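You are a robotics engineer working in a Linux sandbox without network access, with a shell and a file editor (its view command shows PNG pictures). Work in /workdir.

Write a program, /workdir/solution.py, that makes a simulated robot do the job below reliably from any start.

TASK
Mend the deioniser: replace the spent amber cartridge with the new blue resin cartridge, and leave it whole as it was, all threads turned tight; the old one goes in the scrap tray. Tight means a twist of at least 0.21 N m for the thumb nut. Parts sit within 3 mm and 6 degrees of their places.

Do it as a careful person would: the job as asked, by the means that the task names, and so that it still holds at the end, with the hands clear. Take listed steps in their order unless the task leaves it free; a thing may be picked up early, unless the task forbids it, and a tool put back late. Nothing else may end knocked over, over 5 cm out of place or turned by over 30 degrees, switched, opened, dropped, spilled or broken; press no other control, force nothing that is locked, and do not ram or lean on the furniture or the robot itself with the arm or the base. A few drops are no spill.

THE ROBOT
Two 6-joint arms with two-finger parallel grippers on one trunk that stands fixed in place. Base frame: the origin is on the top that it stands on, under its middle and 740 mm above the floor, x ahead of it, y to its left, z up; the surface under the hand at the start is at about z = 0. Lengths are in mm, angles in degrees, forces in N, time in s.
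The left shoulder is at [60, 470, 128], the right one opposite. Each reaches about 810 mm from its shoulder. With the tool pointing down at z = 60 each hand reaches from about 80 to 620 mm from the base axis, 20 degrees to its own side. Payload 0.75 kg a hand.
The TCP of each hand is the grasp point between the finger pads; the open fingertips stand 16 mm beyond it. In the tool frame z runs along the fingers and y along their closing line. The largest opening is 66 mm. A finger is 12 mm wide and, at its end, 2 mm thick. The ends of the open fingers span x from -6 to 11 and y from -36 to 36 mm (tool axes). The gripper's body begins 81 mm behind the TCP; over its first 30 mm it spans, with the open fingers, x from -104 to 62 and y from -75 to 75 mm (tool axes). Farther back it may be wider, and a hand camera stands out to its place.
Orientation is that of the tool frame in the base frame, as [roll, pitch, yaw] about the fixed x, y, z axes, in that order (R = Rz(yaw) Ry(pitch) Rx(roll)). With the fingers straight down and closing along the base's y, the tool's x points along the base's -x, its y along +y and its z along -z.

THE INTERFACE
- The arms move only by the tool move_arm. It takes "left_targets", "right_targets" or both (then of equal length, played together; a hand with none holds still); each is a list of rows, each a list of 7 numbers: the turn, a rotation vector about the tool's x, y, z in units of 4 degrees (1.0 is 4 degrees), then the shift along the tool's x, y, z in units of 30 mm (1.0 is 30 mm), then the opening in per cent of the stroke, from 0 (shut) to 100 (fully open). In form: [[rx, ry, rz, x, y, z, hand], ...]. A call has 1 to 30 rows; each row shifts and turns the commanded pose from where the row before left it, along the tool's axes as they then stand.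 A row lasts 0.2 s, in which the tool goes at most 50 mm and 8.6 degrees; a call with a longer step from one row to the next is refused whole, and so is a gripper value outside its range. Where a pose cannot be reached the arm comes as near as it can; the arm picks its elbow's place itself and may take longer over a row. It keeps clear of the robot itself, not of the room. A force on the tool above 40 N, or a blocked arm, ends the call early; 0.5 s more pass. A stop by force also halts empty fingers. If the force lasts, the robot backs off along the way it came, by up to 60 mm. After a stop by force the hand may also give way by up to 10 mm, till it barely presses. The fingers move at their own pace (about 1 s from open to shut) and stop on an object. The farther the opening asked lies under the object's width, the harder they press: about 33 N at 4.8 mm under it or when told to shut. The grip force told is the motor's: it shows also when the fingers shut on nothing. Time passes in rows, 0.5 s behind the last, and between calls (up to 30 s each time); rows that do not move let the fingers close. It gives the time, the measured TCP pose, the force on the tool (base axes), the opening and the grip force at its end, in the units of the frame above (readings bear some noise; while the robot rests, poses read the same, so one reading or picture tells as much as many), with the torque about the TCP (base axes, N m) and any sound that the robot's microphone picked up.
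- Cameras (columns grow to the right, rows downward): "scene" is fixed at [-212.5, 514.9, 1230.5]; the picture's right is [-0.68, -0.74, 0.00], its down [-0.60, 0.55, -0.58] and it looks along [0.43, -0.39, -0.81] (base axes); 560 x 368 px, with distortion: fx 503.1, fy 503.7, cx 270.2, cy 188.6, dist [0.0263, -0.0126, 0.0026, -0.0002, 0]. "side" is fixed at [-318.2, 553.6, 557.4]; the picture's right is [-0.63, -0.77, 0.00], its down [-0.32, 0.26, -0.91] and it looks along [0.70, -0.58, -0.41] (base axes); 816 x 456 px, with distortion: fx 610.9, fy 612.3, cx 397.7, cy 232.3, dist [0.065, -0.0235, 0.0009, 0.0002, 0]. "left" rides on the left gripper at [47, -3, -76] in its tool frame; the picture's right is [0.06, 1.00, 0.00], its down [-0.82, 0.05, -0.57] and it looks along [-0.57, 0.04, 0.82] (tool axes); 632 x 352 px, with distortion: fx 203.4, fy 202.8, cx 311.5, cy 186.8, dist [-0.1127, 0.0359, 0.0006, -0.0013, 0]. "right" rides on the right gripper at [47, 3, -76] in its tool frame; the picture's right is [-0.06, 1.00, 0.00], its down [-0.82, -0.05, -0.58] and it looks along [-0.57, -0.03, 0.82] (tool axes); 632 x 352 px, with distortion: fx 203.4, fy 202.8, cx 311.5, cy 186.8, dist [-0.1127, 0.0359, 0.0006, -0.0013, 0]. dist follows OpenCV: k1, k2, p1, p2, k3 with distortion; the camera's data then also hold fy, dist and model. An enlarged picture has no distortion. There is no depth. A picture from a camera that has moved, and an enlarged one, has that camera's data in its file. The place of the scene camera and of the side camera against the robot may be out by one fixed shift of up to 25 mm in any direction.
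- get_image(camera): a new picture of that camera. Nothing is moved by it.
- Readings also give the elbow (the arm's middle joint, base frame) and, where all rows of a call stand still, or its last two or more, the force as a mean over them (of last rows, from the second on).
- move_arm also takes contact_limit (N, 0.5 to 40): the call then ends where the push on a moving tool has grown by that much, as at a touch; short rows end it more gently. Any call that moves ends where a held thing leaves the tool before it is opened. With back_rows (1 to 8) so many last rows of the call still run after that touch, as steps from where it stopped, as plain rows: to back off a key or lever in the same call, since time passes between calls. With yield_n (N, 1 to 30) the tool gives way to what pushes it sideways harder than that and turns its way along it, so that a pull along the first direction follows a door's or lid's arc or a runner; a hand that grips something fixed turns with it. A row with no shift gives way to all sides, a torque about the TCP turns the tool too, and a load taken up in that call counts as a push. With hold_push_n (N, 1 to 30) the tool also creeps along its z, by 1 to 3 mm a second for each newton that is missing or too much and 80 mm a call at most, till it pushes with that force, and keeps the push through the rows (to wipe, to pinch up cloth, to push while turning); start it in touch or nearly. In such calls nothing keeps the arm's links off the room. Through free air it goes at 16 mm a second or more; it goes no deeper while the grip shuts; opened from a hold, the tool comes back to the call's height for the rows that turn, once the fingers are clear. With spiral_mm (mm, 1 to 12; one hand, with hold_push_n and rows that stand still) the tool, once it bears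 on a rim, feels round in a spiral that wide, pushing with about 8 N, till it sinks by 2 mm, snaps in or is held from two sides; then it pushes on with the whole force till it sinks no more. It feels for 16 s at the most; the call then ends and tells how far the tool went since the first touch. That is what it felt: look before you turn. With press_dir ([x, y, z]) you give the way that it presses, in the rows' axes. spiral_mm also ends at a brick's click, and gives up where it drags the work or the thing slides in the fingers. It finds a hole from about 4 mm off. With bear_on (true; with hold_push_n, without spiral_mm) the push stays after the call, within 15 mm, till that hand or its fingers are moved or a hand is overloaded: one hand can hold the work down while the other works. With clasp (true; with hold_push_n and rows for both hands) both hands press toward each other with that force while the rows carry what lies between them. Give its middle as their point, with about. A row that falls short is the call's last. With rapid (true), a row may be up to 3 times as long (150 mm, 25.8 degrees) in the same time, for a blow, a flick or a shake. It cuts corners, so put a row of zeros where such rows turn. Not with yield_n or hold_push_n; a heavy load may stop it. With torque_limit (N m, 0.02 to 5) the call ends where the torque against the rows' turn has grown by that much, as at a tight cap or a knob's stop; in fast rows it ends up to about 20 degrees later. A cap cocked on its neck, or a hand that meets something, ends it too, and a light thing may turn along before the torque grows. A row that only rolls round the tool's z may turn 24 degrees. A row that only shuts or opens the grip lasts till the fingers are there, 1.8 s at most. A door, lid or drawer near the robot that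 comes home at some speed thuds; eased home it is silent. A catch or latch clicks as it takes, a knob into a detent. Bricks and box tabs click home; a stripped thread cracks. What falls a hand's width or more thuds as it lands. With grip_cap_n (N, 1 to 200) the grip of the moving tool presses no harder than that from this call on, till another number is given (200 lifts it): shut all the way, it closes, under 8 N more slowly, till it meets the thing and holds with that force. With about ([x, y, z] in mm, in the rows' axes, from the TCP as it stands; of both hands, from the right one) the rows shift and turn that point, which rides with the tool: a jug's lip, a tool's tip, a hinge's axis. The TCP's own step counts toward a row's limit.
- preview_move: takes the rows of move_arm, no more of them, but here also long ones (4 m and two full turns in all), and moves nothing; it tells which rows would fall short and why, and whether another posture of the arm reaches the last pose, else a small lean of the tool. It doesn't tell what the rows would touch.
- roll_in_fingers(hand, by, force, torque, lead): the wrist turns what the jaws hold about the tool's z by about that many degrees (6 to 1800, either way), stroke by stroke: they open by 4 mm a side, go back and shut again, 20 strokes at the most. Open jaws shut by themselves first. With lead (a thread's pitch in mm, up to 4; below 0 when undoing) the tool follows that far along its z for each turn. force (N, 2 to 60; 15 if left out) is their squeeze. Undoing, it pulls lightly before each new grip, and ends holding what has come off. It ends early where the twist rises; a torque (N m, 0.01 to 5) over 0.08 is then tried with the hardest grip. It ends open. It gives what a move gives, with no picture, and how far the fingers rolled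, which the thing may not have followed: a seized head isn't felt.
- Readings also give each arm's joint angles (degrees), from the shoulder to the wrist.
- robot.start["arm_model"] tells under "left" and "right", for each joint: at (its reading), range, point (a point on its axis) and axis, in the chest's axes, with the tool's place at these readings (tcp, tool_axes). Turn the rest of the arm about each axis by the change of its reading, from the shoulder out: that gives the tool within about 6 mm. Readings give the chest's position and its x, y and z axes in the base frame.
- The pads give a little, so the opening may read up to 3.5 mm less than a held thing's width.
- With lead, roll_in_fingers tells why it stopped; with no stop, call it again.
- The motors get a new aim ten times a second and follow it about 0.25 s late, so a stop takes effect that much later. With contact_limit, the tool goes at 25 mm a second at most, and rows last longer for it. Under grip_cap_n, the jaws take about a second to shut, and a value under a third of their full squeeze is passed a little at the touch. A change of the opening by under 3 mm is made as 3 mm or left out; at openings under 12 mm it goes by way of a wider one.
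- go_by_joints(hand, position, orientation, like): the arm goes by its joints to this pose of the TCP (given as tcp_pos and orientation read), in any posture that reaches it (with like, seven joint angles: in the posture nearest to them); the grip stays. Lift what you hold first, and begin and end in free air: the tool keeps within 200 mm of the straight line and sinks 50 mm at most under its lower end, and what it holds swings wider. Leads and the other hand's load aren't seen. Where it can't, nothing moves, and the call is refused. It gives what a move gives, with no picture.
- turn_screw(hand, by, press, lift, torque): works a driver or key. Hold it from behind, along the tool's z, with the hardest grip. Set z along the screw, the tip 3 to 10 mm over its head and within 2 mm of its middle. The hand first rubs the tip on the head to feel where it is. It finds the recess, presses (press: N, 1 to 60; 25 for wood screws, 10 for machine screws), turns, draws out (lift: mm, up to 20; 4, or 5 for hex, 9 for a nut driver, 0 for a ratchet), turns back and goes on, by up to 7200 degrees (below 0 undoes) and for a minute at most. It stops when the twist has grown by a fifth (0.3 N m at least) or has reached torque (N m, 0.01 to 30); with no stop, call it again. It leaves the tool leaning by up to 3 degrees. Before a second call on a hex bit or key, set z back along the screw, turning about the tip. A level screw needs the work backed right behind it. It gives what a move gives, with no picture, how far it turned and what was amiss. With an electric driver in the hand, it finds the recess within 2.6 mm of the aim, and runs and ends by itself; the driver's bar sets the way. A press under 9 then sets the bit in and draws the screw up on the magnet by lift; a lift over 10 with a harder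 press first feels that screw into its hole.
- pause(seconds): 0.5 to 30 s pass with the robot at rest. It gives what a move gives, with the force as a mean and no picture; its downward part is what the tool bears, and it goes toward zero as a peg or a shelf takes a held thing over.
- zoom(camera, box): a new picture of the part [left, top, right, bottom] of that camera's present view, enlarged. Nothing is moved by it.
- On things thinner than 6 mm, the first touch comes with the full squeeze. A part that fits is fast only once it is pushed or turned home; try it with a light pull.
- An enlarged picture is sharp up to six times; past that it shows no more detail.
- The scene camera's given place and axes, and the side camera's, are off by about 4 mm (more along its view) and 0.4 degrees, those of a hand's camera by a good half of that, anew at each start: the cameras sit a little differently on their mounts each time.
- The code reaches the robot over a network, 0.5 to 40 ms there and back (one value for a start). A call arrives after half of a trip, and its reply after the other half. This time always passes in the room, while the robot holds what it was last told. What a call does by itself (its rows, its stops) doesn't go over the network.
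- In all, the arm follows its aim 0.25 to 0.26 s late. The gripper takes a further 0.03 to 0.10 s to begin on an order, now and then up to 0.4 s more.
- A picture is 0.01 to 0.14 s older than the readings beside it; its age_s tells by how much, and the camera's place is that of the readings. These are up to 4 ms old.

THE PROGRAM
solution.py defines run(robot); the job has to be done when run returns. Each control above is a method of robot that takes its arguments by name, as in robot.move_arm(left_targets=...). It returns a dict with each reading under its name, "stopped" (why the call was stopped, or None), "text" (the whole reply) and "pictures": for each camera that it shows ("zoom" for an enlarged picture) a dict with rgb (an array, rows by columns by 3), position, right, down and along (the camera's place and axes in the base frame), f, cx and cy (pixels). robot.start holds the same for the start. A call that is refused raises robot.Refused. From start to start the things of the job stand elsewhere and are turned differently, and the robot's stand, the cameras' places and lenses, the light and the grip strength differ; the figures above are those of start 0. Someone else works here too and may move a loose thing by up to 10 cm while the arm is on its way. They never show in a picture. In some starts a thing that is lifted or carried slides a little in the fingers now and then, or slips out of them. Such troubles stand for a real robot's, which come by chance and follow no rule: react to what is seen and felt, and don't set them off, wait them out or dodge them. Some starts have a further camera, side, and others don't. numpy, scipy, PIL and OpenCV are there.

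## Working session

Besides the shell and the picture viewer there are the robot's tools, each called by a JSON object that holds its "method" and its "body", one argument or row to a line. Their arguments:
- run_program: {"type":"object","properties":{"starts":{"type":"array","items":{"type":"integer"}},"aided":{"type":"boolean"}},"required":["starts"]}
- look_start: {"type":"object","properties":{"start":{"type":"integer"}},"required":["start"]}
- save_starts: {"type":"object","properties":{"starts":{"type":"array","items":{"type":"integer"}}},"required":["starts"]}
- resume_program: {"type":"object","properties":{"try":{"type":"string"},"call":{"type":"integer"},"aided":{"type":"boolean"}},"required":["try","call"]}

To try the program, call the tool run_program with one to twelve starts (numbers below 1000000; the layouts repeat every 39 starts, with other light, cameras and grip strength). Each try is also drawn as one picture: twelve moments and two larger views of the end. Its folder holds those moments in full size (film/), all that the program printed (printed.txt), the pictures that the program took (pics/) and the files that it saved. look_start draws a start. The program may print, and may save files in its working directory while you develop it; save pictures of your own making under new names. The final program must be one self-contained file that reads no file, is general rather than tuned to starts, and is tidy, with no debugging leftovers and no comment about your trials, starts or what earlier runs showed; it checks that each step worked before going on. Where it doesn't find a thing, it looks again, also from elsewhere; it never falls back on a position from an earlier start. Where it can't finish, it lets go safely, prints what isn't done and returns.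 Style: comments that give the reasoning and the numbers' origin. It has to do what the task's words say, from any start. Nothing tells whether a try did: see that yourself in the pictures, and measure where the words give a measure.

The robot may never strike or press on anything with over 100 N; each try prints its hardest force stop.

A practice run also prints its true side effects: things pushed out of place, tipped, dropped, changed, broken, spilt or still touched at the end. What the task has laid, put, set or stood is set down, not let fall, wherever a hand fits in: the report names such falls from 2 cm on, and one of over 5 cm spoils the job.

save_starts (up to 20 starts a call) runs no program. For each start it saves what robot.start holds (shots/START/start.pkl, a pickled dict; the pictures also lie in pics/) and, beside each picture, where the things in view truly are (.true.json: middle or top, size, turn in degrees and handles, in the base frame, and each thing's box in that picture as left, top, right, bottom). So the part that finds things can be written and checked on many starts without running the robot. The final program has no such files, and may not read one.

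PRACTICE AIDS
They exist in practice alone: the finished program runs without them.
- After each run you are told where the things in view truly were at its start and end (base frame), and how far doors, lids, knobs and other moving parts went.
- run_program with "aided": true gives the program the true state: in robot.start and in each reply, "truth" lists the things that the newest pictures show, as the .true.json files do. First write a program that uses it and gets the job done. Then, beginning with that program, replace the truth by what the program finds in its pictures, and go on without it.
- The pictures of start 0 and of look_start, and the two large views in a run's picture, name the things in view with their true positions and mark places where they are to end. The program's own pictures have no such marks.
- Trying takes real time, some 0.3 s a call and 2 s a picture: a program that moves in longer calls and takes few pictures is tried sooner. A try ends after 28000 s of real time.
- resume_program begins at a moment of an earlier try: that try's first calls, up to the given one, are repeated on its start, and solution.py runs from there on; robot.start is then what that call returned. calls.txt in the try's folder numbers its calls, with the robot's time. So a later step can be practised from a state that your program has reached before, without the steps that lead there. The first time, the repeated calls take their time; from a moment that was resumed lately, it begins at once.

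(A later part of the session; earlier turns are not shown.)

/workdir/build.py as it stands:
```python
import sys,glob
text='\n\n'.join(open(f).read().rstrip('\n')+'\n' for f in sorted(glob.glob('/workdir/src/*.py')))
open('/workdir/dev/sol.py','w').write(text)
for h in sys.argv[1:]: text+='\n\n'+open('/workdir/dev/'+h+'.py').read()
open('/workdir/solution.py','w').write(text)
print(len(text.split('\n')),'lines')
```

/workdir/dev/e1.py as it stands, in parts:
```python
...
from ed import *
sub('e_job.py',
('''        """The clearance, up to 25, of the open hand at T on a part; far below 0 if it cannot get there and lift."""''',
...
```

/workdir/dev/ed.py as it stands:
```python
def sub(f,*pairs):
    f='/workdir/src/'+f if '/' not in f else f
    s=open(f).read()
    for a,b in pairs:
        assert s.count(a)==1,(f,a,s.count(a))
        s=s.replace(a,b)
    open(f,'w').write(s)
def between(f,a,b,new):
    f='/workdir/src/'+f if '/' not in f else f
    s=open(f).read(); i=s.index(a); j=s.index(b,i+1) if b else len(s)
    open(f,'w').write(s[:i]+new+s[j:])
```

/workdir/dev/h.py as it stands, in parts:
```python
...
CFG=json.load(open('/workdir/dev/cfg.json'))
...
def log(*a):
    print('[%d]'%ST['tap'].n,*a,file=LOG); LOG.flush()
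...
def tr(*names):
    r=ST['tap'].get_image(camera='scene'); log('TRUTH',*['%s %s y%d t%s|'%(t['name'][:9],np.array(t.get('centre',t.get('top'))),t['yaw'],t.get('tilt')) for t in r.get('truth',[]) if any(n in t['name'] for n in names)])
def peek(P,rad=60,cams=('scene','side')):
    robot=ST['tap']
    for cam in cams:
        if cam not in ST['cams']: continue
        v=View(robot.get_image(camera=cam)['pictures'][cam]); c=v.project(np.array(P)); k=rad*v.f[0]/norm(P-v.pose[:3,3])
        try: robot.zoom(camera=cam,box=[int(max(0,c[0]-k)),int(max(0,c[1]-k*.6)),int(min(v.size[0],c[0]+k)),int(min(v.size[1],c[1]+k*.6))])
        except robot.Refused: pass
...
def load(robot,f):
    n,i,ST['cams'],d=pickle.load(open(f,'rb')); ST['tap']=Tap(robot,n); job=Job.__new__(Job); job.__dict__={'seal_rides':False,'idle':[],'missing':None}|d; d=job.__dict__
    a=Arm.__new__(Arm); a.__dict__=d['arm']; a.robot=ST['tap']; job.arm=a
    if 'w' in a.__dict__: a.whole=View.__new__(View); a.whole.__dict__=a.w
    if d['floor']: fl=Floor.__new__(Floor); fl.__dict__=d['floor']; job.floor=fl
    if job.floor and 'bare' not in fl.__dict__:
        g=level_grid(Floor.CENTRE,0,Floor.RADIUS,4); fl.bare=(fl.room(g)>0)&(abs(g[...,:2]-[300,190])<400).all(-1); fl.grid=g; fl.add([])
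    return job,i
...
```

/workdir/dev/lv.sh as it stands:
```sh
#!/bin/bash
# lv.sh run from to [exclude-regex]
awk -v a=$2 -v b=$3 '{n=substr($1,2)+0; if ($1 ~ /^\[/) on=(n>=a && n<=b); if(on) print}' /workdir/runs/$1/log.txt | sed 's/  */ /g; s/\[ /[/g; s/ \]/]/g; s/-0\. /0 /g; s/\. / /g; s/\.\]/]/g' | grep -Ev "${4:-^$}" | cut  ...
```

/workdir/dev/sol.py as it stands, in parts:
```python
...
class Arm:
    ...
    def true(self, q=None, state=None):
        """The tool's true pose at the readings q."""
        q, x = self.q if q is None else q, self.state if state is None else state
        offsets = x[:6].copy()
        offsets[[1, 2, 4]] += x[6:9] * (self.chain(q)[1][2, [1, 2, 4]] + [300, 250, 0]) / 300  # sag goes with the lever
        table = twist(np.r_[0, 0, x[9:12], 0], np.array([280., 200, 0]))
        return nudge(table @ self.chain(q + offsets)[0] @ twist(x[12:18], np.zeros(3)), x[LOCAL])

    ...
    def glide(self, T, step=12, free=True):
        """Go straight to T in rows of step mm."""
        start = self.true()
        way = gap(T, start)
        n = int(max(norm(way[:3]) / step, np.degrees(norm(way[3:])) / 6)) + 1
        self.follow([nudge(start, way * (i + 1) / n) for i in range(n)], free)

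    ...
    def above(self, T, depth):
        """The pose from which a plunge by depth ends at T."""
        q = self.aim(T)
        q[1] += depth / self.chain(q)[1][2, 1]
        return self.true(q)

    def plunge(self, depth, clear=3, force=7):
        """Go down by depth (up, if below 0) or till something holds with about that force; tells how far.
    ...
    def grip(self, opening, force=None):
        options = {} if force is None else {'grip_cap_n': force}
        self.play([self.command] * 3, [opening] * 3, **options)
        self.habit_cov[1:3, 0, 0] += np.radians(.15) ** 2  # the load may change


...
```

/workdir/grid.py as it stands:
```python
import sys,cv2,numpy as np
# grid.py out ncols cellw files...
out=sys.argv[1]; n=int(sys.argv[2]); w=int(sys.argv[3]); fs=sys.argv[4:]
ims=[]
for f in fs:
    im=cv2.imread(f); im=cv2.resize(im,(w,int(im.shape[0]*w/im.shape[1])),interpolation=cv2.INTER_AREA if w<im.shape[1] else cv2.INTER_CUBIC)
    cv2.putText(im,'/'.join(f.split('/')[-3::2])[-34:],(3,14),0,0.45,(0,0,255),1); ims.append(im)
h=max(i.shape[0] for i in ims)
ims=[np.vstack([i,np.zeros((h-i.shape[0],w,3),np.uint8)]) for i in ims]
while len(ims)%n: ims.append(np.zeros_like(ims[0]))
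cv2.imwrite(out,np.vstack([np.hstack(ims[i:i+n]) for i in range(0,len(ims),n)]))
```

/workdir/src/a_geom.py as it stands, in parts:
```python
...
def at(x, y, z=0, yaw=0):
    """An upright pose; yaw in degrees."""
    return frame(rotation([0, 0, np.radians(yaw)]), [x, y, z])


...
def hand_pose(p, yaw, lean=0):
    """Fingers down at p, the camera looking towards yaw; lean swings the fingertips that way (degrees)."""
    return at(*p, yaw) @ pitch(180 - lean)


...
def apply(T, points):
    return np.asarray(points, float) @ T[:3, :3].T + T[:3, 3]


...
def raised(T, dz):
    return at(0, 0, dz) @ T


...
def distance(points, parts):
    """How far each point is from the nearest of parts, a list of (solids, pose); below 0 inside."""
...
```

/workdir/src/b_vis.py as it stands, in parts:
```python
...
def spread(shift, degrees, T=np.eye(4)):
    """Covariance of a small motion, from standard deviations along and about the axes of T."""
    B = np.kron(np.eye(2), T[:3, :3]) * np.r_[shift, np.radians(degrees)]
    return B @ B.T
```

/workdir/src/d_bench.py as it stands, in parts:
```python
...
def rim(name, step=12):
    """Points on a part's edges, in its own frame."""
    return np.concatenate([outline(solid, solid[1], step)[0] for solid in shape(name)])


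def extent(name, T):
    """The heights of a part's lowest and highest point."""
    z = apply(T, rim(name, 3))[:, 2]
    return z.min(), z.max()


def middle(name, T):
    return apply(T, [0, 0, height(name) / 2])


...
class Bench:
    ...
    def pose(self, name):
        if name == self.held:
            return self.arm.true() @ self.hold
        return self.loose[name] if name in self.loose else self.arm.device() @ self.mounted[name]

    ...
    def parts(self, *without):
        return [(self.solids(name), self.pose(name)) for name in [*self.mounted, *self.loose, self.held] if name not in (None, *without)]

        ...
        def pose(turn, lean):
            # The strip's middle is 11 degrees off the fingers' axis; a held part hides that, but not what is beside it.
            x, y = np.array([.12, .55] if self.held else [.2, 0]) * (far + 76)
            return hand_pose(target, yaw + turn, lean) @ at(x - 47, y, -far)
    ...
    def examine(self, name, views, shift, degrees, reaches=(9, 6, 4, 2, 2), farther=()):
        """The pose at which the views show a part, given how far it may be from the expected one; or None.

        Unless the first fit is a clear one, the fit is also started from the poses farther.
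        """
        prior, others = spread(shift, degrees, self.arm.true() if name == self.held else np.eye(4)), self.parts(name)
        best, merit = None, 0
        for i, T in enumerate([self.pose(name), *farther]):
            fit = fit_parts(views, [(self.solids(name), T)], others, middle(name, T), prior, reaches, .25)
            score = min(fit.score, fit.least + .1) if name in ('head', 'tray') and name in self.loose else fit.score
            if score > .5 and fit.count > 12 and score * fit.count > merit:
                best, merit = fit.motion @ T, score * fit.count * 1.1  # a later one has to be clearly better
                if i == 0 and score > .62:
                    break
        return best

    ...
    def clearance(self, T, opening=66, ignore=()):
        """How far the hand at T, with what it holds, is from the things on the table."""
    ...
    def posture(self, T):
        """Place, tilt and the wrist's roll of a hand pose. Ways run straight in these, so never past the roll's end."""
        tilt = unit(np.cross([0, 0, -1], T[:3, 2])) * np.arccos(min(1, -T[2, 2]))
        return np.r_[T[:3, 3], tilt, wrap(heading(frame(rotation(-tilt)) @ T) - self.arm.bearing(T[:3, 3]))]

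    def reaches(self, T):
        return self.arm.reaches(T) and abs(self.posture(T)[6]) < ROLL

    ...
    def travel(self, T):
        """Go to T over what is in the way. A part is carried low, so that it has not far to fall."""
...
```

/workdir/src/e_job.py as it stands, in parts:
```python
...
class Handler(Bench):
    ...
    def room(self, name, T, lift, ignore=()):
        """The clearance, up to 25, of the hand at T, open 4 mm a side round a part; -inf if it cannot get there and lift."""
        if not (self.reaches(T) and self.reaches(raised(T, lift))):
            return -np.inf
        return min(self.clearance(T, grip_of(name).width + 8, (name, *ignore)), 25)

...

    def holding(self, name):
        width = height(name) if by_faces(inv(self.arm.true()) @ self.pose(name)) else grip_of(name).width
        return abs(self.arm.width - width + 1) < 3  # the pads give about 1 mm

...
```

View /workdir/v/g.png

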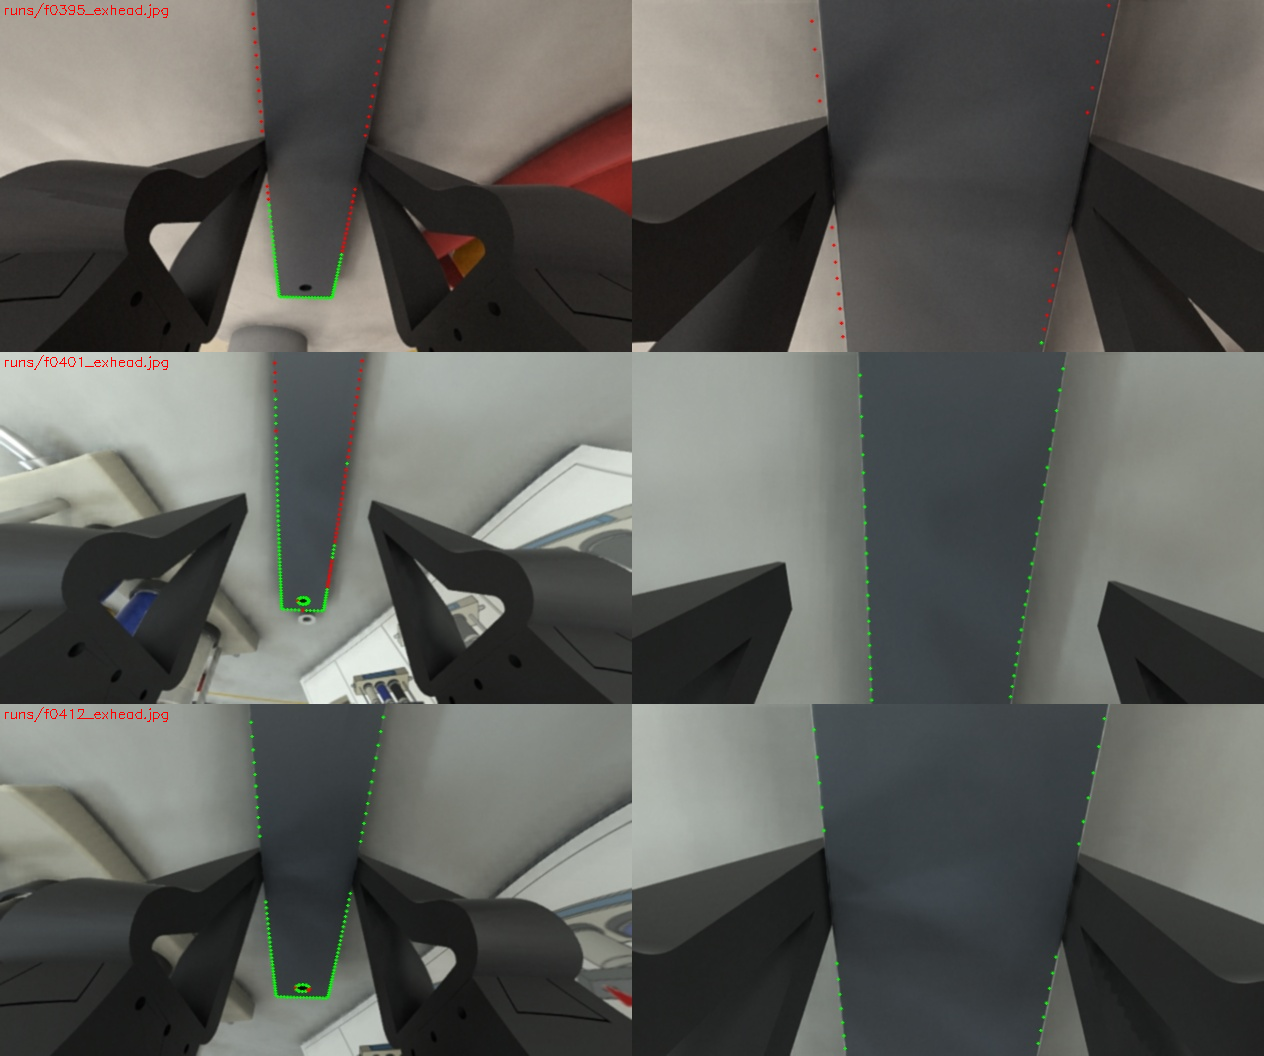

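```bash
cd /workdir && python - <<'E'
import sys; sys.path.insert(0,'dev')
from ed import *
sub('d_bench.py',("""        prior, others = spread(shift, degrees, self.arm""","""        shift = np.maximum(shift, [0, 0, 1.5 * (name == 'head')])  # it is so big in the picture that its width tells its height
        prior, others = spread(shift, degrees, self.arm"""))
sub('e_job.py',("""    def holding(self, name):""","""    def drag(self, name):
        \"\"\"Pull a part 60 mm out of a corner, with the shut fingertips pressed on its top.\"\"\"
        arm, T = self.arm, self.pose(name)
        points, others = apply(T, rim(name)), self.parts(name)

        def freedom(way):
            return sum(min(distance(P, others).min(), self.floor.room(P).min() + 20) for P in points + np.outer([.3, .6, 1], way)[:, None])
        way = max((at(0, 0, 0, yaw)[:3, 0] * 60 for yaw in range(0, 360, 15)), key=freedom)
        top = np.r_[middle(name, T)[:2], extent(name, T)[1]]
        poses = [hand_pose(top, yaw, lean) @ at(-3.7, 0, -18.4) for yaw in range(0, 360, 30) for lean in (0, 15, 30, -15, -30)]
        touch = max(poses, key=lambda P: min(self.clearance(P, 0, [name]), 20) - 10 * norm(self.posture(P)[3:6])
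                    if self.reaches(raised(P, 40)) and self.reaches(at(*way) @ P) else -np.inf)
        log('drag',way,self.posture(touch),self.clearance(touch, 0, [name]))
        self.travel(raised(touch, 40))
        arm.grip(0)
        arm.glide(arm.above(touch, 25))
        arm.plunge(30, 3, 5); tr('head')
        for k in range(3):
            arm.glide(at(*way*(k+1)/3, ) @ raised(touch, -CFG['press']), 5, free=False); log('F',arm.reply['left_wrist_force'],arm.true()[:3,3]); tr('head')
        arm.glide(raised(arm.true(), 40), free=False)
        self.loose[name] = at(*way) @ T

    def holding(self, name):"""))
E
cat > dev/x9.py <<'E'
def extra(job):
    job.drag('head'); tr('head','base'); peek(job.pose('head')[:3,3],200); job.arm.grip(66)
E
echo '{"draw":1,"resume":"061_start44/step102.pkl","first":99,"press":8}' > dev/cfg.json; python build.py h x9; python -c "
import pickle,sys; sys.path.insert(0,'dev'); print(pickle.load(open('runs/061_start44/step102.pkl','rb'))[0])"
```

```text
1935 lines
423
```

{"method": "resume_program", "body": {
  "try": "061_start44",
  "call": 423,
  "aided": true
}}

```text
start 44: the program ran to its end; ended at 562 s after 11 calls; force stops 1, the hardest at 40 N; side effects: di head is still touched; picture: runs/063_start44/film.png
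truly, at the start (base frame, mm): deioniser base middle [193.0, 173.0, 67.0], turned -30.0 degrees; carbon cartridge middle [143.0, 202.0, 64.0], turned -30.0 degrees; blue resin cartridge middle [414.0, 352.0, 42.0], turned 103.0 degrees; fine filter cartridge middle [243.0, 143.0, 64.0], turned -30.0 degrees; deioniser head middle [193.0, 173.0, 105.0], turned -30.0 degrees; pressure sleeve middle [107.0, 223.0, 118.0], turned -30.0 degrees; pressure sleeve middle [279.0, 122.0, 118.0], turned -30.0 degrees; thumb nut middle [107.0, 223.0, 131.0], turned -30.0 degrees; thumb nut middle [279.0, 122.0, 131.0], turned -30.0 degrees; spent amber cartridge middle [193.0, 173.0, 64.0], turned -30.0 degrees; spent tray top [402.0, -50.0, 4.0], turned -73.0 degrees; sealing ring middle [265.0, -430.0, 16.0], turned -90.0 degrees; sonde body middle [390.0, -430.0, 38.0], turned -90.0 degrees; seal rest middle [265.0, -430.0, 7.0], turned -90.0 degrees; battery middle [298.0, -305.0, 30.0], turned -90.0 degrees; leaflet middle [608.0, 307.0, 133.0], turned -84.0 degrees
truly, at the end (base frame, mm): deioniser base middle [193.0, 173.0, 67.0], turned -30.0 degrees; carbon cartridge middle [143.0, 202.0, 64.0], turned -30.0 degrees; cartridge seal middle [143.0, 202.0, 95.0], turned -30.0 degrees; blue resin cartridge middle [193.0, 173.0, 64.0], turned 86.0 degrees; cartridge seal middle [193.0, 173.0, 95.0], turned -2.0 degrees; fine filter cartridge middle [243.0, 143.0, 64.0], turned -30.0 degrees; cartridge seal middle [243.0, 143.0, 95.0], turned -30.0 degrees; deioniser head middle [234.0, 226.0, 22.0], turned -29.0 degrees; pressure sleeve middle [81.0, 101.0, 5.0], turned -60.0 degrees; pressure sleeve middle [174.0, 67.0, 5.0], turned -150.0 degrees; thumb nut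 middle [5.0, 254.0, 8.0], turned -31.0 degrees; thumb nut middle [334.0, 328.0, 8.0], turned -154.0 degrees; spent amber cartridge middle [367.0, -50.0, 46.0], turned -26.0 degrees; spent tray top [402.0, -50.0, 4.0], turned -73.0 degrees; sealing ring middle [265.0, -430.0, 16.0], turned -90.0 degrees; sonde body middle [390.0, -430.0, 38.0], turned -90.0 degrees
follow
    self.send(aims, free, ways[-1] * steady)
    ~~~~~~~~~^^^^^^^^^^^^^^^^^^^^^^^^^^^^^^^
  File "solution.py", line 1829, in g
    n=ST['tap'].n; r=f(self,*a,**k); after(self,r,ST['tap'].n-n,*a,**k); return r
                     ~^^^^^^^^^^^^^
  File "solution.py", line 714, in send
    raise Trouble(stopped)
<run_path>.Trouble: stopped in row 7 (left hand): the force on the tool passed its limit at 40 N (the readings are from after the stop); the commanded pose is now the measured one

real 6 s cpu 1
```

```bash
cd /workdir && R=$(ls runs | tail -1); dev/lv.sh $R 389 520 | head -40; python grid.py v/g.png 2 632 runs/061_start44/pics/46[36]_left.png $(ls runs/$R/pics/*zoom.png)
```

```text
[423] drag [42.4 42.4 0] [234.3 227.9 32.4 -0.2 0.1 0 114.2] 12.884879965516788
[425] travel [234.3 227.9 72.4] roll 114 r 298 err [-0.6 -2.9 -1.3 -0.2 0.5 -0.5]
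[426] grip 0 None w 0.0 25.9 dev [-0.7 69.8 72.5]
[432] plunge 10.7 of 30.0 n5 Fz 8.9 z 48.6
[433] TRUTH deioniser [229 219 19] y-30 t141|
[434] !! stopped in row 7 (left hand): the force on the tool passed its limit at 40 N (the readings are from after the stop); the commanded pose is now the measured one [
[434] Traceback (most recent call last):
 File "solution.py", line 1928, in run
 if 'extra' in globals(): extra(job)
 ~~~~~^^^^^
 File "solution.py", line 1934, in extra
 job.drag('head'); tr('head','base'); peek(job.pose('head')[:3,3],200); job.arm.grip(66)
 ~~~~~~~~^^^^^^^^
 File "solution.py", line 1346, in drag
 arm.glide(at(*way*(k+1)/3, ) @ raised(touch, -CFG['press']), 5, free=False); log('F',arm.reply['left_wrist_force'],arm.true()[:3,3]); tr('head')
 ~~~~~~~~~^^^^^^^^^^^^^^^^^^^^^^^^^^^^^^^^^^^^^^^^^^^^^^^^^^^^^^^^^^^^^^^^^^
 File "solution.py", line 741, in glide
 self.follow([nudge(start, way * (i + 1) / n) for i in range(n)], free)
 ~~~~~~~~~~~^^^^^^^^^^^^^^^^^^^^^^^^^^^^^^^^^^^^^^^^^^^^^^^^^^^^^^^^^^^
 File "solution.py", line 1891, in follow_
 return _follow(s,path,free)
 File "solution.py", line 734, in follow
 self.send(aims, free, ways[-1] * steady)
 ~~~~~~~~~^^^^^^^^^^^^^^^^^^^^^^^^^^^^^^^
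 File "solution.py", line 1829, in g
 n=ST['tap'].n; r=f(self,*a,**k); after(self,r,ST['tap'].n-n,*a,**k); return r
 ~^^^^^^^^^^^^^
 File "solution.py", line 714, in send
 raise Trouble(stopped)
<run_path>.Trouble: stopped in row 7 (left hand): the force on the tool passed its limit at 40 N (the readings are from after the stop); the commanded pose is now the meals: cannot access 'runs/063_start44/pics/*zoom.png': No such file or directory
```

View /workdir/v/g.png

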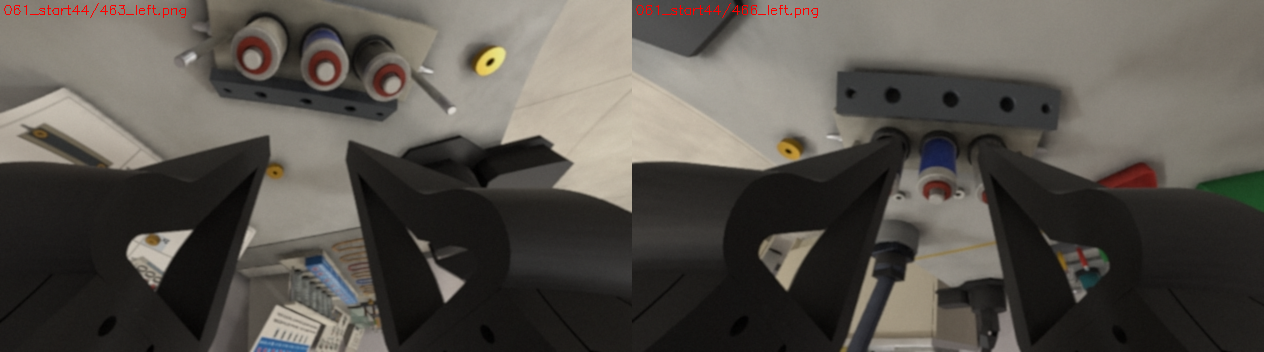

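```bash
cd /workdir && cp src/e_job.py dev/bak/e_job_drag.py && python - <<'E'
import sys; sys.path.insert(0,'dev')
from ed import *
between('e_job.py',"    def drag(self, name):","    def holding(self, name):","")
E
echo '{"draw":0}' > dev/cfg.json; python build.py h; dev/lv.sh 058_start27 100 118 | head -24
```

```text
1909 lines
[103] settle True 1 [0.5 -0.2 0.4] [0 -0.2 0.1] 
[104] grip 0 20 w 29.2 17.4 dev [-102 -2.5 151.1]
[106] roll -134 q7 0.5 M -0.04 F [-3.3 0.5 3.2] dev [-101.2 -5.7 151.2] 
[108] roll -134 q7 134.7 M -0.10 F [3.8 -0.8 -2.6] dev [-99.2 -3.7 151.5] 
[112] plunge 6.9 of -6.0 n3 Fz -0.5 z 158.6
[114] ex nut 1 [-0.1 -0.1 4.1 -0.2 -0.4 0] sc 0.58/73 of 5 first 0.21 total [0 -0.1 9.1]
[114] hold nut 1 [2.1 0 12] [-1.3 0.4] True
[115] travel [141.1 207.5 32] roll 132 r 274 err [-2.3 -1.8 0.5 -0.4 0.6 0.2]
[116] ex nut 1 [0 0.1 -1.3 0.1 -0.1 0] sc 0.56/70 of 5 first 0.56 total [0 0.1 -1.3]
[116] hold nut 1 [2.1 0.1 13.3] [-1.2 0.5] True
[118] plunge 2.9 of 15.4 n1 Fz 11.3 z 19.8
```

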